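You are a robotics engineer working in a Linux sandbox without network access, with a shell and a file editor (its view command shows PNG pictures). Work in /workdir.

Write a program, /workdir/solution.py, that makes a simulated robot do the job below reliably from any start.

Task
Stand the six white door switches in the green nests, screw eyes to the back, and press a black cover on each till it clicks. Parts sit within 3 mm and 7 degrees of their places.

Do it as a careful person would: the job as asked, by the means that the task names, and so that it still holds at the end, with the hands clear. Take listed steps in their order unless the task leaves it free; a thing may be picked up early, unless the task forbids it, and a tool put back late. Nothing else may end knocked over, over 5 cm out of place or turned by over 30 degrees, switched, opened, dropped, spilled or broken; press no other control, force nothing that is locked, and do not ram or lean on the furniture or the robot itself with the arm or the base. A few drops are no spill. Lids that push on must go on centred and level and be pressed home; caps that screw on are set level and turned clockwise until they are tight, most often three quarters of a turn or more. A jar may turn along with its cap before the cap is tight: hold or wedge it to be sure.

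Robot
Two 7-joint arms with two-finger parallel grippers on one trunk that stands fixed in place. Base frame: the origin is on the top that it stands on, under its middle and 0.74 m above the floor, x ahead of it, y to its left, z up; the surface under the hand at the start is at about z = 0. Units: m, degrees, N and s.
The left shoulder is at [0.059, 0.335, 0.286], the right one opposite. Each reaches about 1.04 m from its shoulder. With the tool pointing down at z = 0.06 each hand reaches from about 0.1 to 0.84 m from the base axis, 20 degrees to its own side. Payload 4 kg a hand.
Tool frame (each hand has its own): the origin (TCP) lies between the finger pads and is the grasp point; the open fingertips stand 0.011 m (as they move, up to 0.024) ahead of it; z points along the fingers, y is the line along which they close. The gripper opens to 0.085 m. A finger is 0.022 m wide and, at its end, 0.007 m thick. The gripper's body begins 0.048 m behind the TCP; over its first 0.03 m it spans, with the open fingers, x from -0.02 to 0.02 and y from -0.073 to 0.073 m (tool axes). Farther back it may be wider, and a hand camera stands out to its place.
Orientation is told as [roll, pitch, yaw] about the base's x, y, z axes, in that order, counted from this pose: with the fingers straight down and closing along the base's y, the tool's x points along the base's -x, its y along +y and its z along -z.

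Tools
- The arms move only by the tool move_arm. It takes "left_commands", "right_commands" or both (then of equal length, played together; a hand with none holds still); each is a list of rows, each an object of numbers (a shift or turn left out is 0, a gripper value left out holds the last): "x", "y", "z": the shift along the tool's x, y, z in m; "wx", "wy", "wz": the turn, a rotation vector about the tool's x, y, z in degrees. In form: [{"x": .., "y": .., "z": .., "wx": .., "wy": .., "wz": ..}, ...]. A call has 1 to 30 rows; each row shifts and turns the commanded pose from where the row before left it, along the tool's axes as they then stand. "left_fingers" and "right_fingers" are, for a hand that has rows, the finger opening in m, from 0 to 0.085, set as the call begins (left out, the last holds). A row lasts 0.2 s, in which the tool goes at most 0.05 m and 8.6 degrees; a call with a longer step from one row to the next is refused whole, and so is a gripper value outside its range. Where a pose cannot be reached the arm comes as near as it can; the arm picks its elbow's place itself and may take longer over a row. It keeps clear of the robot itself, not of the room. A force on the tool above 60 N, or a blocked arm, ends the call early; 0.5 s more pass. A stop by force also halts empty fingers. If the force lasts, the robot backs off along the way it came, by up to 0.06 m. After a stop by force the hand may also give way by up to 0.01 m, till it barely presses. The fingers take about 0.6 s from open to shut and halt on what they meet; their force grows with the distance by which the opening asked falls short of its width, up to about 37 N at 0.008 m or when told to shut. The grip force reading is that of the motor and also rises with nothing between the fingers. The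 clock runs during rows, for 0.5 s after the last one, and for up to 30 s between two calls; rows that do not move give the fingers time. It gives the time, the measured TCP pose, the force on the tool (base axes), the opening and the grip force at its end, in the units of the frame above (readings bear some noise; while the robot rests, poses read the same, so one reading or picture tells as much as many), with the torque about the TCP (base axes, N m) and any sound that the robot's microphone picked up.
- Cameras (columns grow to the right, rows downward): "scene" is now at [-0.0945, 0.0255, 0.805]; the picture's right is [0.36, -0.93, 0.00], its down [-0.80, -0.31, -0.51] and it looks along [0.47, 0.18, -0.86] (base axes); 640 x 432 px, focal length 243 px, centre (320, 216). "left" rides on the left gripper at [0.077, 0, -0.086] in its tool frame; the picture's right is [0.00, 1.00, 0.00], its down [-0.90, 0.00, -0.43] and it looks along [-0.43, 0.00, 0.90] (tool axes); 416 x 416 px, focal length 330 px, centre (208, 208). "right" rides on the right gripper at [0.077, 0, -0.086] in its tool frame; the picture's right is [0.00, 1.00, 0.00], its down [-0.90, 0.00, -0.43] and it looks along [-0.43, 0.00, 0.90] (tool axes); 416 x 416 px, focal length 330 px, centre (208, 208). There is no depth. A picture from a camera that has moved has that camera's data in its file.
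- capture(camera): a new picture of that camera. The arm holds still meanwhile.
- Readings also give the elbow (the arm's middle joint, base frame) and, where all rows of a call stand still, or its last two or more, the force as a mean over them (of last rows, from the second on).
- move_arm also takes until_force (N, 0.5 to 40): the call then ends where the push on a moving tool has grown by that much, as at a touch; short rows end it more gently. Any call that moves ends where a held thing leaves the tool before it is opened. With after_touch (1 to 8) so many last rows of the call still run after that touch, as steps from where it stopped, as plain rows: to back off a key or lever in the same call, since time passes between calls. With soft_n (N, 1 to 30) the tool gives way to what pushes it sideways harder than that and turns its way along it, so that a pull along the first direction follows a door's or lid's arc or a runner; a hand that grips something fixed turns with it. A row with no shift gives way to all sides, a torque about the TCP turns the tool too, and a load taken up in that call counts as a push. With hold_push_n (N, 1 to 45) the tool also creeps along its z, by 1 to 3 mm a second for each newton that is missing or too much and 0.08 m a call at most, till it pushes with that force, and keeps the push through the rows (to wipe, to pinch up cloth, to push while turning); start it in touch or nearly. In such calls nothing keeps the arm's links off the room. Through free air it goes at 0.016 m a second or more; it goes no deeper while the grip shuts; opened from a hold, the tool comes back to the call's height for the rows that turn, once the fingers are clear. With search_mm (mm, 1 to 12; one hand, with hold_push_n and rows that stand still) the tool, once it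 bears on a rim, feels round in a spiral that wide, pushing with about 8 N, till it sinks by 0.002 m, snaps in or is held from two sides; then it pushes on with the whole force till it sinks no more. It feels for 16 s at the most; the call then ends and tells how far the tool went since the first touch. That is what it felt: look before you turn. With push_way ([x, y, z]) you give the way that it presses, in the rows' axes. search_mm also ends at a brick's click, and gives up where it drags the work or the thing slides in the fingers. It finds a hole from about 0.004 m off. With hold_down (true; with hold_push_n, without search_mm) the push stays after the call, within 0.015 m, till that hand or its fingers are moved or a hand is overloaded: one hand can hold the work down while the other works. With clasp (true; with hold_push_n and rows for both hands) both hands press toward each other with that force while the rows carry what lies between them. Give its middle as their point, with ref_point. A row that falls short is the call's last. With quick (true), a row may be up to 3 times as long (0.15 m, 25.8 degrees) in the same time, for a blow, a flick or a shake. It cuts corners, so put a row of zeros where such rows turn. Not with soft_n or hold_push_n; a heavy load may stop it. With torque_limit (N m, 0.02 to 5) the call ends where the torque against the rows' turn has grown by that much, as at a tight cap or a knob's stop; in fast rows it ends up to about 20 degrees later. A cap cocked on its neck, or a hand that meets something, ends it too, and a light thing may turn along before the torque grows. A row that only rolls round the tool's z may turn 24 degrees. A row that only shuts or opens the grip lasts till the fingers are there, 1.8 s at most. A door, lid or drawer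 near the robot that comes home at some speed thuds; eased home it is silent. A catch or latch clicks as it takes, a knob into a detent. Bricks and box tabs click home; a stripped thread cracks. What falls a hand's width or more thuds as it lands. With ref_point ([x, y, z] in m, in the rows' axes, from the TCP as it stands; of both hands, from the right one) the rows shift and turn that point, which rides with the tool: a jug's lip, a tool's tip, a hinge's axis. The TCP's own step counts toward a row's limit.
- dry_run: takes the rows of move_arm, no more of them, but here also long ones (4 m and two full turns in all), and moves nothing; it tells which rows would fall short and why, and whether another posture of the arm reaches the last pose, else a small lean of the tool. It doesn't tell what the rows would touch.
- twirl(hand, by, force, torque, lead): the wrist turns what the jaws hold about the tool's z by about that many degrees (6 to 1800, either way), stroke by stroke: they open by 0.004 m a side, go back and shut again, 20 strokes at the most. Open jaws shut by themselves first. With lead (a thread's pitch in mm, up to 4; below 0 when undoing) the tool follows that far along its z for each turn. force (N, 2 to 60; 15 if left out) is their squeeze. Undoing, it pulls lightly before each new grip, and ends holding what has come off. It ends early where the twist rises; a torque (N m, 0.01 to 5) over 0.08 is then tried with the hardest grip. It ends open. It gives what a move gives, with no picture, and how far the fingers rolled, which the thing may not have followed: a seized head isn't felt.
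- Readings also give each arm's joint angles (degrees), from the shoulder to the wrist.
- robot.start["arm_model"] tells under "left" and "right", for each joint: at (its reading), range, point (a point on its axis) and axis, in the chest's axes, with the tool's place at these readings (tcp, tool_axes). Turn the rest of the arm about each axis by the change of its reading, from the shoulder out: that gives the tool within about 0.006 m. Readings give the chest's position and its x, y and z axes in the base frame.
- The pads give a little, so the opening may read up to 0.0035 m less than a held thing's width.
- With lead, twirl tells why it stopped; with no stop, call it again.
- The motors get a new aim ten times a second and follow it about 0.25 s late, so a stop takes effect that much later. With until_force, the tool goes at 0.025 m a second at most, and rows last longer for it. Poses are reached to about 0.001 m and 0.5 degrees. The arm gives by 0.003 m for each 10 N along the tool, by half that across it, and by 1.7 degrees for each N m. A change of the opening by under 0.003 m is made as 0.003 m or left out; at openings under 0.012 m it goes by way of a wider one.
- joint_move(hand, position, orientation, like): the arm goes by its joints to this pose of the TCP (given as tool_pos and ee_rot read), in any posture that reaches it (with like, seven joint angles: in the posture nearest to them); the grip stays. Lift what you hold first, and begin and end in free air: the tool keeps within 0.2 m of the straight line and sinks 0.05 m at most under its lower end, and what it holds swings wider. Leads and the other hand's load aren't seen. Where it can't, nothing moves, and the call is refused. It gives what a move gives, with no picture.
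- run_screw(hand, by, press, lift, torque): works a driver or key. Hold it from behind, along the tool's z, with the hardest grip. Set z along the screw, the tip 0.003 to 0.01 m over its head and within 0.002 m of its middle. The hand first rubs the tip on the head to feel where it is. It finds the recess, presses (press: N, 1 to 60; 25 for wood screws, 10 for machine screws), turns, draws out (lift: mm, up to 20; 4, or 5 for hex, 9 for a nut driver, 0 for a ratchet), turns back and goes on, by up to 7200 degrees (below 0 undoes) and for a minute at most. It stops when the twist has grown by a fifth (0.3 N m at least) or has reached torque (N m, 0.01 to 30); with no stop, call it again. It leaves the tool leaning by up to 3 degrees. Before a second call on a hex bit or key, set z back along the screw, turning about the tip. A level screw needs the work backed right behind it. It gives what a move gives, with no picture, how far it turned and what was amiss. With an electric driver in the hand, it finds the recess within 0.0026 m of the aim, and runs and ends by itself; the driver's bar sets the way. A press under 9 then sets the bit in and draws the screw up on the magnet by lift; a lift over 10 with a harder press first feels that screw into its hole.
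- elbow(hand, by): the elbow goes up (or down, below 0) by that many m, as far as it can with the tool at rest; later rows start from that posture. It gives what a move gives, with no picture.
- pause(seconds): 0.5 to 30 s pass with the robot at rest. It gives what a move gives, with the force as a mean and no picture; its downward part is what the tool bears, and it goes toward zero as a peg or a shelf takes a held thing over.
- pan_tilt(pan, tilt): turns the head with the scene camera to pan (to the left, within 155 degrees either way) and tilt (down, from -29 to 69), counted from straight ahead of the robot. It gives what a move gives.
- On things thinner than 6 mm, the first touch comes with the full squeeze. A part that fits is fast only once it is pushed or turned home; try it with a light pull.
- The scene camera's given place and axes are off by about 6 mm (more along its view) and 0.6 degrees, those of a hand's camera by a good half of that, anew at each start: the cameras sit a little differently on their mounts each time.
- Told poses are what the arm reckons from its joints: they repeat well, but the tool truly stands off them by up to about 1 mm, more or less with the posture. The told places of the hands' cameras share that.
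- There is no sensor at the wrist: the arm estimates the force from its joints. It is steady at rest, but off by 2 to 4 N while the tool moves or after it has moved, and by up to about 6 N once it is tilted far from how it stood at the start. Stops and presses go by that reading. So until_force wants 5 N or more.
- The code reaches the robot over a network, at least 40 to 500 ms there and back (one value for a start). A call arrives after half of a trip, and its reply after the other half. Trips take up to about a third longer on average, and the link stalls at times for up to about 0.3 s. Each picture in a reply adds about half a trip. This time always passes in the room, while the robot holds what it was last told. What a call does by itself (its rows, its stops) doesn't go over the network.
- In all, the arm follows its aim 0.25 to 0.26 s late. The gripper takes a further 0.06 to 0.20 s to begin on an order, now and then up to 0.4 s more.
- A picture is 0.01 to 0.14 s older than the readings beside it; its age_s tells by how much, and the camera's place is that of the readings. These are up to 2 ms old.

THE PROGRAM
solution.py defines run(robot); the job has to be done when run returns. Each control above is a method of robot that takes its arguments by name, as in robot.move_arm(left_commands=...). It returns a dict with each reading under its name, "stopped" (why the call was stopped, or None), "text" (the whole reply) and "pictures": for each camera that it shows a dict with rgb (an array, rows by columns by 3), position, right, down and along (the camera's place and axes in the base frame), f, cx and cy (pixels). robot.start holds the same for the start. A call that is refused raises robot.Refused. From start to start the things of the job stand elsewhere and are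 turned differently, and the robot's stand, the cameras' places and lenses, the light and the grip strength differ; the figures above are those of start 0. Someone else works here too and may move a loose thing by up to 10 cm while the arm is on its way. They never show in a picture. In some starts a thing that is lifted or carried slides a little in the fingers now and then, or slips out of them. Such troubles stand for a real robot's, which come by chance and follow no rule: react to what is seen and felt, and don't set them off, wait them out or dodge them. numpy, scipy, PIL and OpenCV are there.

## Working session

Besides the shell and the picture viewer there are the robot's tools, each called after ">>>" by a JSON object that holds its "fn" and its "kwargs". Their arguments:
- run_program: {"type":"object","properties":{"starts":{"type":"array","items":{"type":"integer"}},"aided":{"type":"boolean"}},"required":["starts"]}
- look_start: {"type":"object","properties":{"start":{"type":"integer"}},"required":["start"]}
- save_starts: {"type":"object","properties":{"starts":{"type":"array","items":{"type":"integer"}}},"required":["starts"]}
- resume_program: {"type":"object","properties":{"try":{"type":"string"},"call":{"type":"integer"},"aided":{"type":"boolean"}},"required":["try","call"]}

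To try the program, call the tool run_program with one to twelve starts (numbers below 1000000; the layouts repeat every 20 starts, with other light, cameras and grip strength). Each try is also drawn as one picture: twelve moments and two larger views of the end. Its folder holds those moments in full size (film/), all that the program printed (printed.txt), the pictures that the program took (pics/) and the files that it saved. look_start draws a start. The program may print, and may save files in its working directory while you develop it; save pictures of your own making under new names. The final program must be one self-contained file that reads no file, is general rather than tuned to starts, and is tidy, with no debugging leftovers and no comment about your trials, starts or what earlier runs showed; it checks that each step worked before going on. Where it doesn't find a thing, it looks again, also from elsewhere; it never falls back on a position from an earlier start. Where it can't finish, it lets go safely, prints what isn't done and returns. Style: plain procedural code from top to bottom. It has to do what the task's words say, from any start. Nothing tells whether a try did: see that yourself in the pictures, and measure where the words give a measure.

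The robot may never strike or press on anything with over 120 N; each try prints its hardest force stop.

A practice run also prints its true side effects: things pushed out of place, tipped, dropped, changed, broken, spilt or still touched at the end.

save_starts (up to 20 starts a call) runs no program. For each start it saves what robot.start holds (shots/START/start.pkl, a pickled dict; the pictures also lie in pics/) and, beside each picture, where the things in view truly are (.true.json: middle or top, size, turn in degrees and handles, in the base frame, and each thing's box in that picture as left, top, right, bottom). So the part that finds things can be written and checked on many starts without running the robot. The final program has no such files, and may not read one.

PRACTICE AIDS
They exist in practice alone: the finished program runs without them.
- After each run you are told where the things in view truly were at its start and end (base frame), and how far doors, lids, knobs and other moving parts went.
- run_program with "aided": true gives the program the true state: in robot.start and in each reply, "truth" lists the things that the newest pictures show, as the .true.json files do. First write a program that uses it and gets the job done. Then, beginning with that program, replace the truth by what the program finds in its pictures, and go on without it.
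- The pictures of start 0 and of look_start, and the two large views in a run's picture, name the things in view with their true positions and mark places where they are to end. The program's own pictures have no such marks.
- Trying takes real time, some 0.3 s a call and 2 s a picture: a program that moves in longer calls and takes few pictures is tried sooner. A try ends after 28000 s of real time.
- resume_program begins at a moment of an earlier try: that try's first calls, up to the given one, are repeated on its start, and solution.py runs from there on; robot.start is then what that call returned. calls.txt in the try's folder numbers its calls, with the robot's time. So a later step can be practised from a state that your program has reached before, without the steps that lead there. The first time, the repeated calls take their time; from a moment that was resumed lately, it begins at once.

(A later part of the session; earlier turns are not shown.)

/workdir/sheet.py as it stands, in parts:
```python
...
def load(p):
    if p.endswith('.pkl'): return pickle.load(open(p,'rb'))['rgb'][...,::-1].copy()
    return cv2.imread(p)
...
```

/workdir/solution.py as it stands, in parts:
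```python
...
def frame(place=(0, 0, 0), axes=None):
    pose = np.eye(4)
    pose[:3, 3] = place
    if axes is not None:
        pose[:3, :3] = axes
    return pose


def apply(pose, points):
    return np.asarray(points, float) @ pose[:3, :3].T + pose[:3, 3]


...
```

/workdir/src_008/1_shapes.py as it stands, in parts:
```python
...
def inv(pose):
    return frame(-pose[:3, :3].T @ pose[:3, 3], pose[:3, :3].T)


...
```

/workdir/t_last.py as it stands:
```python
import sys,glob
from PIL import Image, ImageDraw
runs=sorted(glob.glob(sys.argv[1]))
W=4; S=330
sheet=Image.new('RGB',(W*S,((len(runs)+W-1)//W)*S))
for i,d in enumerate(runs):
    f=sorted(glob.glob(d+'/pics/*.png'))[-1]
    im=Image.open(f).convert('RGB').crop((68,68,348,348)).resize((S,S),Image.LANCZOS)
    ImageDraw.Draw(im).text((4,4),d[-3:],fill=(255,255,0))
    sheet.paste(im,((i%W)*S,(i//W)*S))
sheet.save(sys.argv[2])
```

View /tmp/last028.png

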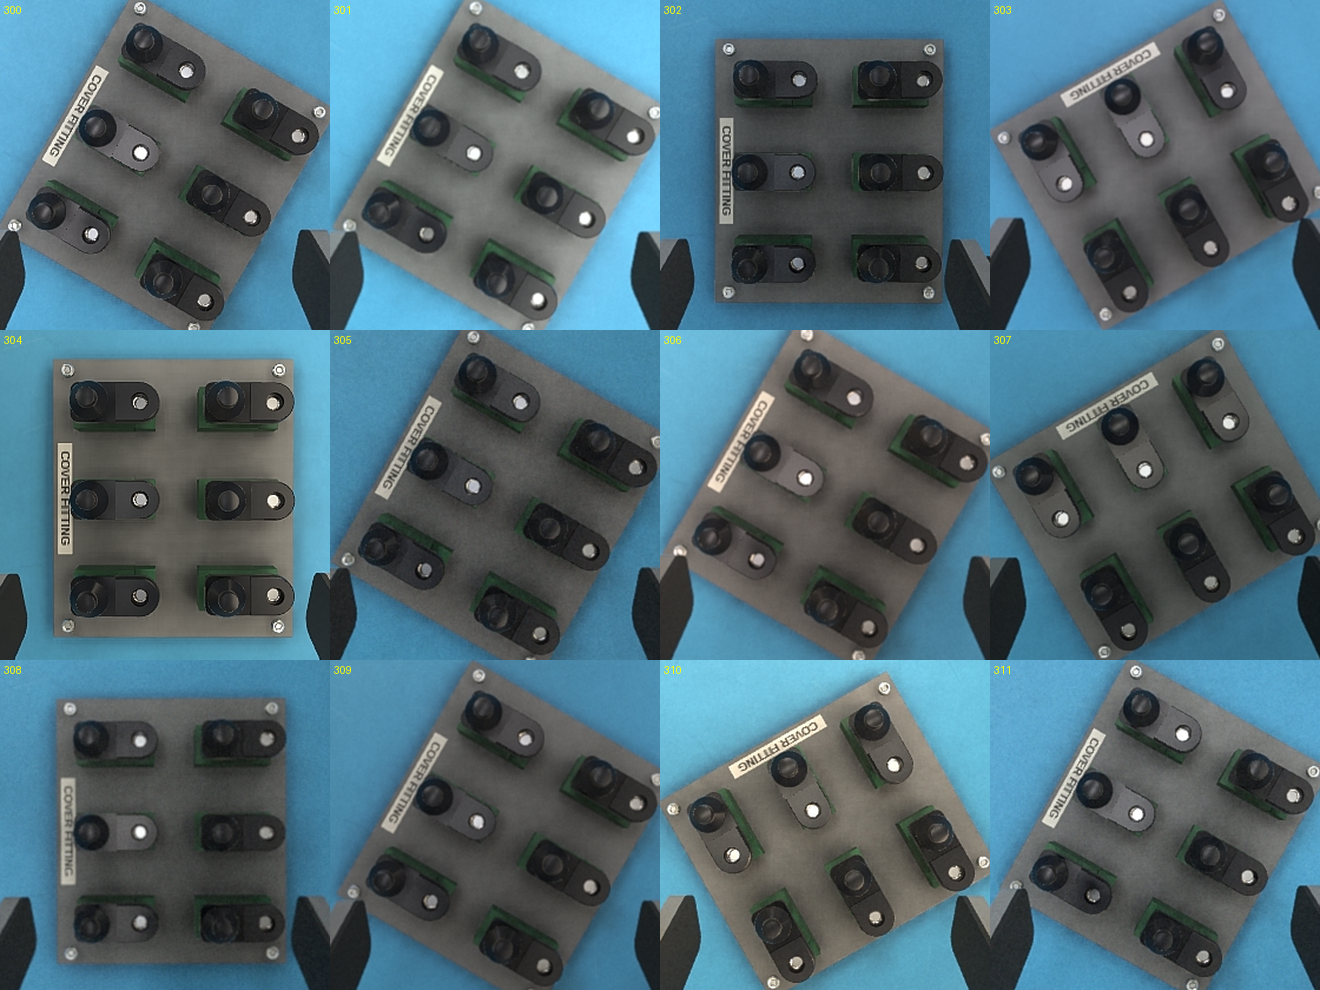

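>>> {"fn": "run_program", "kwargs": {"starts": [312,313,314,315,316,317,318,319]}}

```text
start 312: the program ran to its end; ended at 501 s after 323 calls; force stops 0; side effects: none; picture: runs/029_start312/film.png
truly, at the start (base frame, m): white door switch middle [0.192, -0.061, 0.008], turned 13.0 degrees; white door switch middle [0.192, -0.126, 0.008], turned 1.0 degrees; white door switch middle [0.272, -0.063, 0.008], turned -20.0 degrees; white door switch middle [0.272, -0.126, 0.008], turned -4.0 degrees; white door switch middle [0.352, -0.063, 0.008], turned -20.0 degrees; white door switch middle [0.352, -0.126, 0.008], turned 7.0 degrees; black switch cover middle [0.086, 0.202, 0.008], turned 8.0 degrees; black switch cover middle [0.345, 0.343, 0.008], turned 38.0 degrees; black switch cover middle [0.204, 0.303, 0.008], turned 0.0 degrees; black switch cover middle [0.475, 0.308, 0.008], turned -56.0 degrees; black switch cover middle [0.127, 0.124, 0.008], turned 61.0 degrees; black switch cover middle [0.308, 0.195, 0.008], turned 105.0 degrees; leaflet middle [0.508, 0.044, 0.133], turned -87.0 degrees; fifth switch plunger middle [0.355, -0.064, 0.031], slid to 0.0 (shut 0.0, open 0.008); sixth switch plunger middle [0.356, -0.125, 0.031], slid to 0.0 (shut 0.0, open 0.008); third switch plunger middle [0.275, -0.064, 0.031], slid to 0.0 (shut 0.0, open 0.008)
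truly, at the end (base frame, m): white door switch middle [0.239, 0.079, 0.024], turned -3.0 degrees; white door switch middle [0.238, 0.134, 0.024], turned 0.0 degrees; white door switch middle [0.313, 0.134, 0.024], turned 0.0 degrees; white door switch middle [0.238, 0.026, 0.024], turned 0.0 degrees; white door switch middle [0.313, 0.08, 0.024], turned 0.0 degrees; white door switch middle [0.313, 0.026, 0.024], turned 0.0 degrees; black switch cover middle [0.239, 0.079, 0.041], turned -2.0 degrees; black switch cover middle [0.313, 0.08, 0.041], turned 0.0 degrees; black switch cover middle [0.313, 0.026, 0.041], turned 0.0 degrees; black switch cover middle [0.313, 0.134, 0.041], turned 0.0 degrees; black switch cover middle [0.238, 0.026, 0.041], turned 0.0 degrees; black switch cover middle [0.238, 0.134, 0.041], turned 0.0 degrees; leaflet middle [0.487, -0.43, 0.133], turned -90.0 degrees; leaflet middle [0.416, 0.71, 0.133], turned -90.0 degrees; yellow slider middle [0.338, -0.29, 0.008], turned -100.0 degrees; white terminal base middle [0.283, -0.315, 0.014], turned -82.0 degrees
truly, parts that move: fifth switch plunger slides from 0 (shut) to 8 (open) mm: 0 at the start, 0 to 0 on the way, 0 at the end; sixth switch plunger slides from 0 (shut) to 8 (open) mm: 0 at the start, 0 to 0 on the way, 0 at the end; third switch plunger slides from 0 (shut) to 8 (open) mm: 0 at the start, 0 to 0 on the way, 0 at the end; second cover tip slides from 0 (shut) to 4 (open) mm: 0 at the start, 0 to 0 on the way, 0 at the end; fourth cover tip slides from 0 (shut) to 4 (open) mm: 0 at the start, 0 to 0 on the way, 0 at the end; sixth cover tip slides from 0 (shut) to 4 (open) mm: 0 at the start, 0 to 0 on the way, 0 at the end; third cover tip slides from 0 (shut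) to 4 (open) mm: 0 at the start, 0 to 0 on the way, 0 at the end; first cover tip slides from 0 (shut) to 4 (open) mm: 0 at the start, 0 to 0 on the way, 0 at the end
Every nest has its switch.
Every nest has its cover.

start 313: the program ran to its end; ended at 549 s after 318 calls; force stops 0; side effects: none; picture: runs/029_start313/film.png
truly, at the start (base frame, m): white door switch middle [0.242, -0.011, 0.008], turned 13.0 degrees; white door switch middle [0.242, -0.076, 0.008], turned 1.0 degrees; white door switch middle [0.322, -0.013, 0.008], turned -20.0 degrees; white door switch middle [0.322, -0.076, 0.008], turned -4.0 degrees; white door switch middle [0.402, -0.013, 0.008], turned -20.0 degrees; white door switch middle [0.402, -0.076, 0.008], turned 7.0 degrees; black switch cover middle [0.204, 0.113, 0.008], turned 19.0 degrees; black switch cover middle [0.347, 0.267, 0.008], turned -67.0 degrees; black switch cover middle [0.188, 0.294, 0.008], turned 157.0 degrees; black switch cover middle [0.32, 0.336, 0.008], turned -161.0 degrees; black switch cover middle [0.432, 0.329, 0.008], turned 148.0 degrees; black switch cover middle [0.408, 0.225, 0.008], turned 101.0 degrees; sixth switch plunger middle [0.406, -0.075, 0.031], slid to 0.0 (shut 0.0, open 0.008); fifth switch plunger middle [0.405, -0.014, 0.031], slid to 0.0 (shut 0.0, open 0.008); leaflet middle [0.599, 0.109, 0.133], turned -96.0 degrees; fifth cover tip middle [0.443, 0.322, 0.018], slid to 0.0 (shut 0.0, open 0.004)
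truly, at the end (base frame, m): white door switch middle [0.289, 0.075, 0.024], turned 0.0 degrees; white door switch middle [0.289, 0.129, 0.024], turned 0.0 degrees; white door switch middle [0.362, 0.185, 0.024], turned 0.0 degrees; white door switch middle [0.362, 0.13, 0.024], turned 0.0 degrees; white door switch middle [0.363, 0.075, 0.024], turned 0.0 degrees; black switch cover middle [0.288, 0.129, 0.041], turned 0.0 degrees; black switch cover middle [0.363, 0.075, 0.041], turned 0.0 degrees; black switch cover middle [0.288, 0.183, 0.041], turned -2.0 degrees; black switch cover middle [0.362, 0.13, 0.041], turned 0.0 degrees; black switch cover middle [0.362, 0.184, 0.041], turned 0.0 degrees; black switch cover middle [0.289, 0.075, 0.041], turned 0.0 degrees; leaflet middle [0.537, -0.38, 0.133], turned -90.0 degrees; leaflet middle [0.467, 0.76, 0.133], turned -90.0 degrees; yellow slider middle [0.388, -0.24, 0.008], turned -100.0 degrees; white terminal base middle [0.333, -0.265, 0.014], turned -82.0 degrees; black plunger middle [0.263, -0.283, 0.035], turned -90.0 degrees
truly, parts that move: sixth switch plunger slides from 0 (shut) to 8 (open) mm: 0 at the start, 0 to 0 on the way, 0 at the end; fifth switch plunger slides from 0 (shut) to 8 (open) mm: 0 at the start, 0 to 0 on the way, 0 at the end; fifth cover tip slides from 0 (shut) to 4 (open) mm: 0 at the start, 0 to 0 on the way, 0 at the end; fourth cover tip slides from 0 (shut) to 4 (open) mm: 0 at the start, 0 to 0 on the way, 0 at the end; second cover tip slides from 0 (shut) to 4 (open) mm: 0 at the start, 0 to 0 on the way, 0 at the end; sixth cover tip slides from 0 (shut) to 4 (open) mm: 0 at the start, 0 to 0 on the way, 0 at the end; first cover tip slides from 0 (shut) to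 4 (open) mm: 0 at the start, 0 to 0 on the way, 0 at the end; second switch plunger slides from 0 (shut) to 8 (open) mm: 0 at the start, 0 to 0 on the way, 0 at the end
Every nest has its switch.
Every nest has its cover.

start 314: the program ran to its end; ended at 470 s after 329 calls; force stops 0; side effects: none; picture: runs/029_start314/film.png
truly, at the start (base frame, m): white door switch middle [0.242, -0.061, 0.008], turned 13.0 degrees; white door switch middle [0.242, -0.126, 0.008], turned 1.0 degrees; white door switch middle [0.322, -0.063, 0.008], turned -20.0 degrees; white door switch middle [0.322, -0.126, 0.008], turned -4.0 degrees; white door switch middle [0.402, -0.063, 0.008], turned -20.0 degrees; white door switch middle [0.402, -0.126, 0.008], turned 7.0 degrees; black switch cover middle [0.318, 0.255, 0.008], turned 121.0 degrees; black switch cover middle [0.185, 0.182, 0.008], turned -37.0 degrees; black switch cover middle [0.418, 0.181, 0.008], turned -65.0 degrees; black switch cover middle [0.404, 0.339, 0.008], turned 103.0 degrees; black switch cover middle [0.424, 0.107, 0.008], turned -91.0 degrees; black switch cover middle [0.188, 0.034, 0.008], turned -71.0 degrees; fourth cover tip middle [0.407, 0.325, 0.018], slid to 0.0 (shut 0.0, open 0.004); third cover tip middle [0.412, 0.194, 0.018], slid to 0.0 (shut 0.0, open 0.004); fifth switch plunger middle [0.405, -0.064, 0.031], slid to 0.0 (shut 0.0, open 0.008); third switch plunger middle [0.325, -0.064, 0.031], slid to 0.0 (shut 0.0, open 0.008)
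truly, at the end (base frame, m): white door switch middle [0.289, 0.025, 0.024], turned -2.0 degrees; white door switch middle [0.288, 0.134, 0.024], turned 0.0 degrees; white door switch middle [0.362, 0.026, 0.024], turned 0.0 degrees; white door switch middle [0.289, 0.079, 0.024], turned -1.0 degrees; white door switch middle [0.362, 0.134, 0.024], turned 0.0 degrees; white door switch middle [0.363, 0.081, 0.024], turned 1.0 degrees; black switch cover middle [0.363, 0.081, 0.041], turned 2.0 degrees; black switch cover middle [0.362, 0.026, 0.041], turned 0.0 degrees; black switch cover middle [0.288, 0.134, 0.041], turned 0.0 degrees; black switch cover middle [0.362, 0.134, 0.041], turned 0.0 degrees; black switch cover middle [0.289, 0.025, 0.041], turned -2.0 degrees; black switch cover middle [0.289, 0.079, 0.041], turned -1.0 degrees; leaflet middle [0.537, -0.43, 0.133], turned -90.0 degrees; leaflet middle [0.466, 0.71, 0.133], turned -90.0 degrees; yellow slider middle [0.388, -0.29, 0.008], turned -100.0 degrees; white terminal base middle [0.333, -0.315, 0.014], turned -82.0 degrees
truly, parts that move: fourth cover tip slides from 0 (shut) to 4 (open) mm: 0 at the start, 0 to 0 on the way, 0 at the end; third cover tip slides from 0 (shut) to 4 (open) mm: 0 at the start, 0 to 0 on the way, 0 at the end; fifth switch plunger slides from 0 (shut) to 8 (open) mm: 0 at the start, 0 to 0 on the way, 0 at the end; third switch plunger slides from 0 (shut) to 8 (open) mm: 0 at the start, 0 to 0 on the way, 0 at the end; fifth cover tip slides from 0 (shut) to 4 (open) mm: 0 at the start, 0 to 0 on the way, 0 at the end; second cover tip slides from 0 (shut) to 4 (open) mm: 0 at the start, 0 to 0 on the way, 0 at the end; sixth cover tip slides from 0 (shut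) to 4 (open) mm: 0 at the start, 0 to 0 on the way, 0 at the end; first switch plunger slides from 0 (shut) to 8 (open) mm: 0 at the start, 0 to 0 on the way, 0 at the end
Every nest has its switch.
Every nest has its cover.

start 315: the program ran to its end; ended at 423 s after 331 calls; force stops 0; side effects: none; picture: runs/029_start315/film.png
truly, at the start (base frame, m): white door switch middle [0.242, -0.011, 0.008], turned 13.0 degrees; white door switch middle [0.242, -0.076, 0.008], turned 1.0 degrees; white door switch middle [0.322, -0.013, 0.008], turned -20.0 degrees; white door switch middle [0.322, -0.076, 0.008], turned -4.0 degrees; white door switch middle [0.402, -0.013, 0.008], turned -20.0 degrees; white door switch middle [0.402, -0.076, 0.008], turned 7.0 degrees; black switch cover middle [0.13, 0.251, 0.008], turned -178.0 degrees; black switch cover middle [0.272, 0.33, 0.008], turned -10.0 degrees; black switch cover middle [0.166, 0.089, 0.008], turned -120.0 degrees; black switch cover middle [0.427, 0.097, 0.008], turned -87.0 degrees; black switch cover middle [0.226, 0.25, 0.008], turned -157.0 degrees; black switch cover middle [0.165, 0.167, 0.008], turned -9.0 degrees; sixth switch plunger middle [0.406, -0.075, 0.031], slid to 0.0 (shut 0.0, open 0.008); fifth switch plunger middle [0.405, -0.014, 0.031], slid to 0.0 (shut 0.0, open 0.008); leaflet middle [0.58, 0.137, 0.133], turned -86.0 degrees; fourth cover tip middle [0.426, 0.111, 0.018], slid to 0.0 (shut 0.0, open 0.004)
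truly, at the end (base frame, m): white door switch middle [0.289, 0.185, 0.024], turned 0.0 degrees; white door switch middle [0.288, 0.076, 0.024], turned 0.0 degrees; white door switch middle [0.362, 0.076, 0.024], turned 0.0 degrees; white door switch middle [0.289, 0.131, 0.024], turned 0.0 degrees; white door switch middle [0.363, 0.184, 0.024], turned -1.0 degrees; white door switch middle [0.362, 0.13, 0.024], turned 0.0 degrees; black switch cover middle [0.362, 0.076, 0.041], turned 0.0 degrees; black switch cover middle [0.363, 0.184, 0.041], turned -1.0 degrees; black switch cover middle [0.289, 0.131, 0.041], turned 0.0 degrees; black switch cover middle [0.288, 0.076, 0.041], turned 0.0 degrees; black switch cover middle [0.362, 0.13, 0.041], turned 0.0 degrees; black switch cover middle [0.289, 0.185, 0.041], turned 0.0 degrees; leaflet middle [0.537, -0.38, 0.133], turned -90.0 degrees; leaflet middle [0.467, 0.76, 0.133], turned -90.0 degrees; yellow slider middle [0.388, -0.24, 0.008], turned -100.0 degrees; white terminal base middle [0.333, -0.265, 0.014], turned -82.0 degrees
truly, parts that move: sixth switch plunger slides from 0 (shut) to 8 (open) mm: 0 at the start, 0 to 0 on the way, 0 at the end; fifth switch plunger slides from 0 (shut) to 8 (open) mm: 0 at the start, 0 to 7 on the way, 0 at the end; fourth cover tip slides from 0 (shut) to 4 (open) mm: 0 at the start, 0 to 0 on the way, 0 at the end; second cover tip slides from 0 (shut) to 4 (open) mm: 0 at the start, 0 to 0 on the way, 0 at the end; sixth cover tip slides from 0 (shut) to 4 (open) mm: 0 at the start, 0 to 0 on the way, 0 at the end; third cover tip slides from 0 (shut) to 4 (open) mm: 0 at the start, 0 to 0 on the way, 0 at the end; fifth cover tip slides from 0 (shut) to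 4 (open) mm: 0 at the start, 0 to 0 on the way, 0 at the end; first cover tip slides from 0 (shut) to 4 (open) mm: 0 at the start, 0 to 0 on the way, 0 at the end
Every nest has its switch.
Every nest has its cover.

start 316: the program ran to its end; ended at 530 s after 318 calls; force stops 0; side effects: none; picture: runs/029_start316/film.png
truly, at the start (base frame, m): white door switch middle [0.242, -0.061, 0.008], turned 13.0 degrees; white door switch middle [0.242, -0.126, 0.008], turned 1.0 degrees; white door switch middle [0.322, -0.063, 0.008], turned -20.0 degrees; white door switch middle [0.322, -0.126, 0.008], turned -4.0 degrees; white door switch middle [0.402, -0.063, 0.008], turned -20.0 degrees; white door switch middle [0.402, -0.126, 0.008], turned 7.0 degrees; black switch cover middle [0.087, 0.096, 0.008], turned -26.0 degrees; black switch cover middle [0.309, 0.291, 0.008], turned 25.0 degrees; black switch cover middle [0.174, 0.129, 0.008], turned 89.0 degrees; black switch cover middle [0.357, 0.345, 0.008], turned 177.0 degrees; black switch cover middle [0.359, 0.237, 0.008], turned 168.0 degrees; black switch cover middle [0.137, 0.217, 0.008], turned -163.0 degrees; fifth switch plunger middle [0.405, -0.064, 0.031], slid to 0.0 (shut 0.0, open 0.008); leaflet middle [0.595, 0.054, 0.133], turned -83.0 degrees; sixth switch plunger middle [0.406, -0.125, 0.031], slid to 0.0 (shut 0.0, open 0.008); fourth cover tip middle [0.371, 0.344, 0.018], slid to 0.0 (shut 0.0, open 0.004)
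truly, at the end (base frame, m): white door switch middle [0.289, 0.135, 0.024], turned 2.0 degrees; white door switch middle [0.363, 0.027, 0.024], turned 0.0 degrees; white door switch middle [0.289, 0.08, 0.024], turned 0.0 degrees; white door switch middle [0.362, 0.133, 0.024], turned 0.0 degrees; white door switch middle [0.363, 0.08, 0.024], turned 0.0 degrees; black switch cover middle [0.289, 0.027, 0.041], turned 0.0 degrees; black switch cover middle [0.362, 0.08, 0.041], turned 0.0 degrees; black switch cover middle [0.288, 0.081, 0.041], turned 0.0 degrees; black switch cover middle [0.362, 0.133, 0.041], turned 0.0 degrees; black switch cover middle [0.363, 0.027, 0.041], turned 0.0 degrees; black switch cover middle [0.289, 0.135, 0.041], turned 1.0 degrees; leaflet middle [0.537, -0.43, 0.133], turned -90.0 degrees; leaflet middle [0.467, 0.71, 0.133], turned -90.0 degrees; yellow slider middle [0.388, -0.29, 0.008], turned -100.0 degrees; white terminal base middle [0.333, -0.315, 0.014], turned -82.0 degrees; black plunger middle [0.263, -0.333, 0.035], turned -90.0 degrees
truly, parts that move: fifth switch plunger slides from 0 (shut) to 8 (open) mm: 0 at the start, 0 to 0 on the way, 0 at the end; sixth switch plunger slides from 0 (shut) to 8 (open) mm: 0 at the start, 0 to 0 on the way, 0 at the end; fourth cover tip slides from 0 (shut) to 4 (open) mm: 0 at the start, 0 to 0 on the way, 0 at the end; fifth cover tip slides from 0 (shut) to 4 (open) mm: 0 at the start, 0 to 0 on the way, 0 at the end; third cover tip slides from 0 (shut) to 4 (open) mm: 0 at the start, 0 to 0 on the way, 0 at the end; sixth cover tip slides from 0 (shut) to 4 (open) mm: 0 at the start, 0 to 0 on the way, 0 at the end; first cover tip slides from 0 (shut) to 4 (open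) mm: 0 at the start, 0 to 0 on the way, 0 at the end; second switch plunger slides from 0 (shut) to 8 (open) mm: 0 at the start, 0 to 0 on the way, 0 at the end
Every nest has its switch.
Every nest has its cover.

start 317: the program ran to its end; ended at 561 s after 345 calls; force stops 0; side effects: none; picture: runs/029_start317/film.png
truly, at the start (base frame, m): white door switch middle [0.192, -0.011, 0.008], turned 13.0 degrees; white door switch middle [0.192, -0.076, 0.008], turned 1.0 degrees; white door switch middle [0.272, -0.013, 0.008], turned -20.0 degrees; white door switch middle [0.272, -0.076, 0.008], turned -4.0 degrees; white door switch middle [0.352, -0.013, 0.008], turned -20.0 degrees; white door switch middle [0.352, -0.076, 0.008], turned 7.0 degrees; black switch cover middle [0.159, 0.356, 0.008], turned -66.0 degrees; black switch cover middle [0.216, 0.261, 0.008], turned 136.0 degrees; black switch cover middle [0.129, 0.13, 0.008], turned -154.0 degrees; black switch cover middle [0.098, 0.206, 0.008], turned -7.0 degrees; black switch cover middle [0.321, 0.277, 0.008], turned -15.0 degrees; black switch cover middle [0.37, 0.413, 0.008], turned -131.0 degrees; leaflet middle [0.417, 0.76, 0.133], turned -90.0 degrees; leaflet middle [0.493, 0.073, 0.133], turned -90.0 degrees; sixth cover tip middle [0.379, 0.424, 0.018], slid to 0.0 (shut 0.0, open 0.004); fifth switch plunger middle [0.355, -0.014, 0.031], slid to 0.0 (shut 0.0, open 0.008)
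truly, at the end (base frame, m): white door switch middle [0.238, 0.076, 0.024], turned 0.0 degrees; white door switch middle [0.312, 0.131, 0.024], turned 0.0 degrees; white door switch middle [0.312, 0.184, 0.024], turned 0.0 degrees; black switch cover middle [0.238, 0.076, 0.041], turned 0.0 degrees; black switch cover middle [0.313, 0.076, 0.041], turned 0.0 degrees; black switch cover middle [0.238, 0.13, 0.041], turned 0.0 degrees; black switch cover middle [0.238, 0.184, 0.041], turned 0.0 degrees; black switch cover middle [0.312, 0.131, 0.041], turned 0.0 degrees; black switch cover middle [0.312, 0.184, 0.041], turned 0.0 degrees; leaflet middle [0.487, -0.38, 0.133], turned -90.0 degrees; leaflet middle [0.417, 0.76, 0.133], turned -90.0 degrees; yellow slider middle [0.338, -0.24, 0.008], turned -100.0 degrees; white terminal base middle [0.283, -0.265, 0.014], turned -82.0 degrees; black plunger middle [0.213, -0.283, 0.035], turned -90.0 degrees; steel spring middle [0.283, -0.205, 0.007], turned -90.0 degrees; grey returnable box middle [0.164, 0.754, 0.02], turned -90.0 degrees
truly, parts that move: sixth cover tip slides from 0 (shut) to 4 (open) mm: 0 at the start, 0 to 0 on the way, 0 at the end; fifth switch plunger slides from 0 (shut) to 8 (open) mm: 0 at the start, 0 to 0 on the way, 0 at the end; fifth cover tip slides from 0 (shut) to 4 (open) mm: 0 at the start, 0 to 0 on the way, 0 at the end; third switch plunger slides from 0 (shut) to 8 (open) mm: 0 at the start, 0 to 7.6 on the way, 0 at the end; second cover tip slides from 0 (shut) to 4 (open) mm: 0 at the start, 0 to 0 on the way, 0 at the end; third cover tip slides from 0 (shut) to 4 (open) mm: 0 at the start, 0 to 0 on the way, 0 at the end; fourth cover tip slides from 0 (shut)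 to 4 (open) mm: 0 at the start, 0 to 0 on the way, 0 at the end; first switch plunger slides from 0 (shut) to 8 (open) mm: 0 at the start, 0 to 0 on the way, 0 at the end
Every nest has its switch.
Every nest has its cover.

start 318: the program ran to its end; ended at 605 s after 368 calls; force stops 0; side effects: none; picture: runs/029_start318/film.png
truly, at the start (base frame, m): white door switch middle [0.242, -0.011, 0.008], turned 13.0 degrees; white door switch middle [0.242, -0.076, 0.008], turned 1.0 degrees; white door switch middle [0.322, -0.013, 0.008], turned -20.0 degrees; white door switch middle [0.322, -0.076, 0.008], turned -4.0 degrees; white door switch middle [0.402, -0.013, 0.008], turned -20.0 degrees; white door switch middle [0.402, -0.076, 0.008], turned 7.0 degrees; black switch cover middle [0.173, 0.243, 0.008], turned -61.0 degrees; black switch cover middle [0.186, 0.056, 0.008], turned -35.0 degrees; black switch cover middle [0.157, 0.313, 0.008], turned -44.0 degrees; black switch cover middle [0.429, 0.391, 0.008], turned -19.0 degrees; black switch cover middle [0.213, 0.405, 0.008], turned 73.0 degrees; black switch cover middle [0.363, 0.331, 0.008], turned 172.0 degrees; fifth switch plunger middle [0.405, -0.014, 0.031], slid to 0.0 (shut 0.0, open 0.008); third switch plunger middle [0.325, -0.014, 0.031], slid to 0.0 (shut 0.0, open 0.008); sixth switch plunger middle [0.406, -0.075, 0.031], slid to 0.0 (shut 0.0, open 0.008); fourth switch plunger middle [0.326, -0.076, 0.031], slid to 0.0 (shut 0.0, open 0.008)
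truly, at the end (base frame, m): white door switch middle [0.289, 0.076, 0.024], turned 0.0 degrees; white door switch middle [0.288, 0.13, 0.024], turned 0.0 degrees; white door switch middle [0.363, 0.076, 0.024], turned 0.0 degrees; white door switch middle [0.363, 0.184, 0.024], turned 0.0 degrees; white door switch middle [0.363, 0.13, 0.024], turned 0.0 degrees; black switch cover middle [0.289, 0.184, 0.041], turned 0.0 degrees; black switch cover middle [0.288, 0.13, 0.041], turned 0.0 degrees; black switch cover middle [0.289, 0.076, 0.041], turned 0.0 degrees; black switch cover middle [0.363, 0.184, 0.041], turned 0.0 degrees; black switch cover middle [0.363, 0.129, 0.041], turned -1.0 degrees; black switch cover middle [0.363, 0.077, 0.041], turned 1.0 degrees; leaflet middle [0.537, -0.38, 0.133], turned -90.0 degrees; leaflet middle [0.466, 0.76, 0.133], turned -90.0 degrees; yellow slider middle [0.388, -0.24, 0.008], turned -100.0 degrees; white terminal base middle [0.333, -0.265, 0.014], turned -82.0 degrees; black plunger middle [0.263, -0.283, 0.035], turned -90.0 degrees
truly, parts that move: fifth switch plunger slides from 0 (shut) to 8 (open) mm: 0 at the start, 0 to 0 on the way, 0 at the end; third switch plunger slides from 0 (shut) to 8 (open) mm: 0 at the start, 0 to 0 on the way, 0 at the end; sixth switch plunger slides from 0 (shut) to 8 (open) mm: 0 at the start, 0 to 7.3 on the way, 0 at the end; fourth switch plunger slides from 0 (shut) to 8 (open) mm: 0 at the start, 0 to 0 on the way, 0 at the end; fourth cover tip slides from 0 (shut) to 4 (open) mm: 0 at the start, 0 to 0 on the way, 0 at the end; sixth cover tip slides from 0 (shut) to 4 (open) mm: 0 at the start, 0 to 0 on the way, 0 at the end; fifth cover tip slides from 0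 (shut) to 4 (open) mm: 0 at the start, 0 to 0 on the way, 0 at the end; second cover tip slides from 0 (shut) to 4 (open) mm: 0 at the start, 0 to 0 on the way, 0 at the end
Every nest has its switch.
Every nest has its cover.

start 319: the program ran to its end; ended at 566 s after 346 calls; force stops 0; side effects: none; picture: runs/029_start319/film.png
truly, at the start (base frame, m): white door switch middle [0.242, -0.011, 0.008], turned 13.0 degrees; white door switch middle [0.242, -0.076, 0.008], turned 1.0 degrees; white door switch middle [0.322, -0.013, 0.008], turned -20.0 degrees; white door switch middle [0.322, -0.076, 0.008], turned -4.0 degrees; white door switch middle [0.402, -0.013, 0.008], turned -20.0 degrees; white door switch middle [0.402, -0.076, 0.008], turned 7.0 degrees; black switch cover middle [0.431, 0.25, 0.008], turned -156.0 degrees; black switch cover middle [0.351, 0.309, 0.008], turned 1.0 degrees; black switch cover middle [0.239, 0.246, 0.008], turned -20.0 degrees; black switch cover middle [0.357, 0.396, 0.008], turned 17.0 degrees; black switch cover middle [0.109, 0.226, 0.008], turned -103.0 degrees; black switch cover middle [0.521, 0.372, 0.008], turned 92.0 degrees; fifth switch plunger middle [0.405, -0.014, 0.031], slid to 0.0 (shut 0.0, open 0.008); third switch plunger middle [0.325, -0.014, 0.031], slid to 0.0 (shut 0.0, open 0.008); sixth switch plunger middle [0.406, -0.075, 0.031], slid to 0.0 (shut 0.0, open 0.008); fourth switch plunger middle [0.326, -0.076, 0.031], slid to 0.0 (shut 0.0, open 0.008)
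truly, at the end (base frame, m): white door switch middle [0.288, 0.076, 0.024], turned 0.0 degrees; white door switch middle [0.289, 0.129, 0.024], turned 0.0 degrees; white door switch middle [0.363, 0.076, 0.024], turned 0.0 degrees; white door switch middle [0.289, 0.184, 0.024], turned 0.0 degrees; white door switch middle [0.363, 0.184, 0.024], turned 0.0 degrees; black switch cover middle [0.289, 0.184, 0.041], turned 0.0 degrees; black switch cover middle [0.363, 0.076, 0.041], turned 0.0 degrees; black switch cover middle [0.289, 0.129, 0.041], turned 0.0 degrees; black switch cover middle [0.362, 0.13, 0.041], turned 0.0 degrees; black switch cover middle [0.288, 0.076, 0.041], turned 0.0 degrees; black switch cover middle [0.363, 0.185, 0.041], turned 0.0 degrees; leaflet middle [0.537, -0.38, 0.133], turned -90.0 degrees; leaflet middle [0.467, 0.76, 0.133], turned -90.0 degrees; yellow slider middle [0.388, -0.24, 0.008], turned -100.0 degrees; white terminal base middle [0.333, -0.265, 0.014], turned -82.0 degrees; black plunger middle [0.263, -0.283, 0.035], turned -90.0 degrees
truly, parts that move: fifth switch plunger slides from 0 (shut) to 8 (open) mm: 0 at the start, 0 to 0 on the way, 0 at the end; third switch plunger slides from 0 (shut) to 8 (open) mm: 0 at the start, 0 to 0 on the way, 0 at the end; sixth switch plunger slides from 0 (shut) to 8 (open) mm: 0 at the start, 0 to 7.3 on the way, 0 at the end; fourth switch plunger slides from 0 (shut) to 8 (open) mm: 0 at the start, 0 to 0 on the way, 0 at the end; fourth cover tip slides from 0 (shut) to 4 (open) mm: 0 at the start, 0 to 0 on the way, 0 at the end; second cover tip slides from 0 (shut) to 4 (open) mm: 0 at the start, 0 to 0 on the way, 0 at the end; sixth cover tip slides from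 0 (shut) to 4 (open) mm: 0 at the start, 0 to 0 on the way, 0 at the end; third cover tip slides from 0 (shut) to 4 (open) mm: 0 at the start, 0 to 0 on the way, 0 at the end
Every nest has its switch.
Every nest has its cover.
```

```bash
cd /workdir; cat > t_seq.py <<'E'
import sys,glob,json,os,numpy as np
import solution as S
for d in sorted(sum((glob.glob(a) for a in sys.argv[1:]),[])):
    fs=[f for f in sorted(glob.glob(d+'/pics/*.json')) if not os.path.basename(f).startswith('000')]
    rows=[]
    for f in fs:
        j=json.load(open(f)); R=np.c_[j['right'],j['down'],j['along']]
        cam=S.frame(np.array(j['position'])*1000,R); tool=cam@np.linalg.inv(S.MOUNT)
        tip=S.apply(tool,(0,0,20)); look=cam[:3,3]-cam[:3,2]*cam[2,3]/cam[2,2]
        rows.append((os.path.basename(f)[:-5],tip,look,np.linalg.norm(look-cam[:3,3])))
    fx=rows[-1][2]
    s=''
    for n,tip,look,dist in rows:
        onfix=abs(tip[0]-fx[0])<62 and abs(tip[1]-fx[1])<72
        if dist>235 and tip[2]>88: c='V' if dist>400 else 'v'
        elif onfix: c='L' if tip[2]<63 else 'C'
        else: c='P'
        s+=c
    print(d[-3:],len(rows),s.replace('PLC','.'), '|', s)
E
python3 t_seq.py 'runs/028_*' 'runs/029_*'; python3 t_last.py 'runs/029_*' /tmp/last029.png
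```

```text
300 53 VVVVVVVV....vvv......Pvv.Pv.v | VVVVVVVVPLCPLCPLCPLCvvvPLCPLCPLCPLCPLCPLCPvvPLCPvPLCv
301 48 VVVVVVVV....VVV........v | VVVVVVVVPLCPLCPLCPLCVVVPLCPLCPLCPLCPLCPLCPLCPLCv
302 56 VVVVVVVVvvv......Pvv..Pvv...Pv.v | VVVVVVVVvvvPLCPLCPLCPLCPLCPLCPvvPLCPLCPvvPLCPLCPLCPvPLCv
303 50 VVVVVVVV.....VVV......Pv.v | VVVVVVVVPLCPLCPLCPLCPLCVVVPLCPLCPLCPLCPLCPLCPvPLCv
304 51 VVVVVVVVVVV.......PLLC...Pv.v | VVVVVVVVVVVPLCPLCPLCPLCPLCPLCPLCPLLCPLCPLCPLCPvPLCv
305 53 VVVVVVVV....VVV..PLLC...Pv.vv.v | VVVVVVVVPLCPLCPLCPLCVVVPLCPLCPLLCPLCPLCPLCPvPLCvvPLCv
306 51 VVVVVVVV..VVV.......PLLC.Pv.v | VVVVVVVVPLCPLCVVVPLCPLCPLCPLCPLCPLCPLCPLLCPLCPvPLCv
307 50 VVVVVVVVVVV........PCC..Pv.v | VVVVVVVVVVVPLCPLCPLCPLCPLCPLCPLCPLCPCCPLCPLCPvPLCv
308 52 VVVVVVVVvvv..........Pv.vv.v | VVVVVVVVvvvPLCPLCPLCPLCPLCPLCPLCPLCPLCPLCPvPLCvvPLCv
309 50 VVVVVVVV.....VVV......Pv.v | VVVVVVVVPLCPLCPLCPLCPLCVVVPLCPLCPLCPLCPLCPLCPvPLCv
310 52 VVVVVVVV..PLvv...vvv.......v | VVVVVVVVPLCPLCPLvvPLCPLCPLCvvvPLCPLCPLCPLCPLCPLCPLCv
311 52 VVVVVVVV....VVV.....Pv..Pv.v | VVVVVVVVPLCPLCPLCPLCVVVPLCPLCPLCPLCPLCPvPLCPLCPvPLCv
312 48 VVVVVVVV.....VVV...PCC...v | VVVVVVVVPLCPLCPLCPLCPLCVVVPLCPLCPLCPCCPLCPLCPLCv
313 50 VVVVVVVV....VVV.......Pv.v | VVVVVVVVPLCPLCPLCPLCVVVPLCPLCPLCPLCPLCPLCPLCPvPLCv
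314 51 VVVVVVVV.....VVVPLLC.....Pv.v | VVVVVVVVPLCPLCPLCPLCPLCVVVPLLCPLCPLCPLCPLCPLCPvPLCv
315 50 VVVVVVVVVvv...........Pv.v | VVVVVVVVVvvPLCPLCPLCPLCPLCPLCPLCPLCPLCPLCPLCPvPLCv
316 52 VVVVVVVV...PLLC.VVV....Pvv...v | VVVVVVVVPLCPLCPLCPLLCPLCVVVPLCPLCPLCPLCPvvPLCPLCPLCv
317 53 VVVVVVVV.VVV..........PvvPv.v | VVVVVVVVPLCVVVPLCPLCPLCPLCPLCPLCPLCPLCPLCPLCPvvPvPLCv
318 57 VVVVVVVVPLvv....VVV.....Pvv..Pv.v | VVVVVVVVPLvvPLCPLCPLCPLCVVVPLCPLCPLCPLCPLCPvvPLCPLCPvPLCv
319 55 VVVVVVVVPLvv....VVV.......Pvv.v | VVVVVVVVPLvvPLCPLCPLCPLCVVVPLCPLCPLCPLCPLCPLCPLCPvvPLCv
```

View /tmp/last029.png

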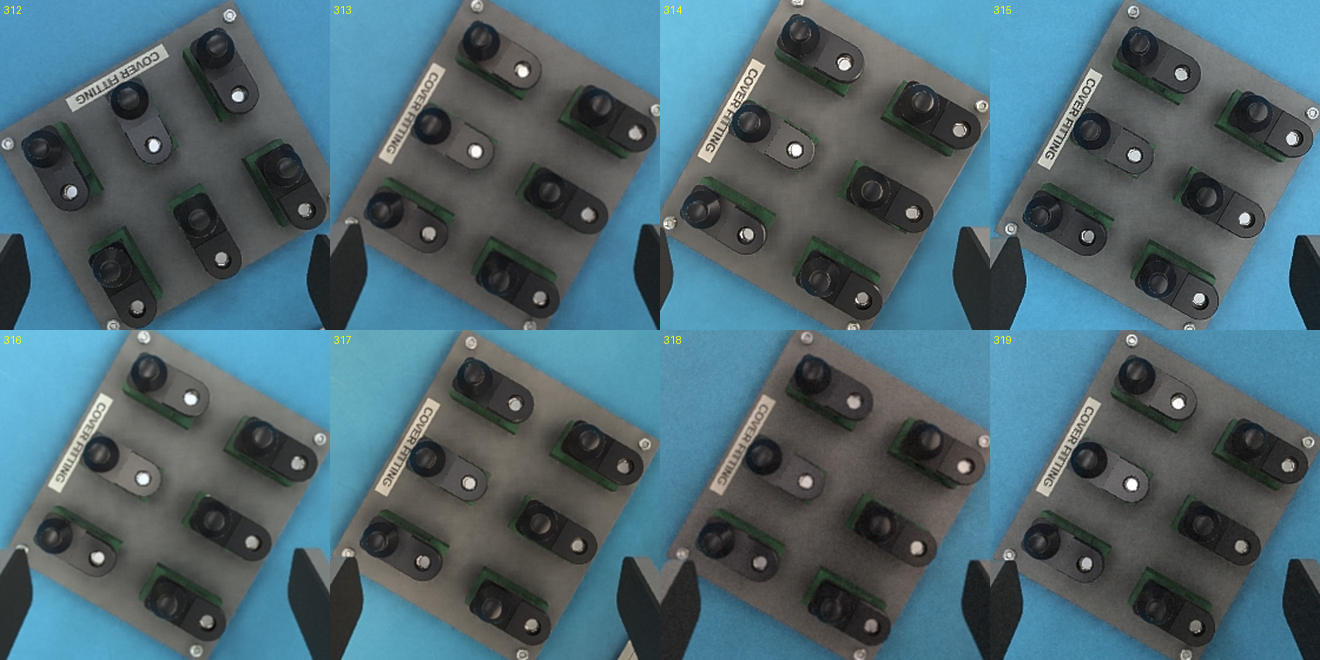

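```bash
cd /workdir; cat > t_anom.py <<'E'
import sys,glob,json,os,re,numpy as np
import solution as S
from PIL import Image, ImageDraw
def seq(d):
    fs=[f for f in sorted(glob.glob(d+'/pics/*.json')) if not os.path.basename(f).startswith('000')]
    rows=[]
    for f in fs:
        j=json.load(open(f)); R=np.c_[j['right'],j['down'],j['along']]
        cam=S.frame(np.array(j['position'])*1000,R); tool=cam@np.linalg.inv(S.MOUNT)
        tip=S.apply(tool,(0,0,20)); look=cam[:3,3]-cam[:3,2]*cam[2,3]/cam[2,2]
        rows.append((f[:-5]+'.png',tip,look,np.linalg.norm(look-cam[:3,3])))
    fx=rows[-1][2]; s=''
    for n,tip,look,dist in rows:
        onfix=abs(tip[0]-fx[0])<62 and abs(tip[1]-fx[1])<72
        s+=('V' if dist>400 else 'v') if dist>235 and tip[2]>88 else ('L' if tip[2]<63 else 'C') if onfix else 'P'
    return s,rows
pat,n,out=sys.argv[1],int(sys.argv[2]),sys.argv[3]
found=[]
for d in sorted(glob.glob('runs/028_*')+glob.glob('runs/029_*')):
    s,rows=seq(d)
    for m in re.finditer(pat,s): found.append((d[-3:],rows[m.start():m.start()+n]))
Z=int(sys.argv[4]) if len(sys.argv)>4 else 270
sheet=Image.new('RGB',(n*Z,len(found)*Z))
for i,(name,rows) in enumerate(found):
    for k,r in enumerate(rows):
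        im=Image.open(r[0]).convert('RGB').resize((Z,Z),Image.LANCZOS)
        ImageDraw.Draw(im).text((4,4),name+' '+os.path.basename(r[0])[:-4]+' tip %d %d %d'%tuple(r[1])+' at %d %d'%tuple(r[2][:2]),fill=(255,255,0))
        sheet.paste(im,(k*Z,i*Z))
sheet.save(out); print(len(found))
E
python3 t_anom.py PLvv 5 /tmp/a1.png 300; python3 t_anom.py Pvv 4 /tmp/a2.png 260; python3 t_anom.py 'PLLC|PCC' 4 /tmp/a3.png 260
```

```text
3
7
7
```

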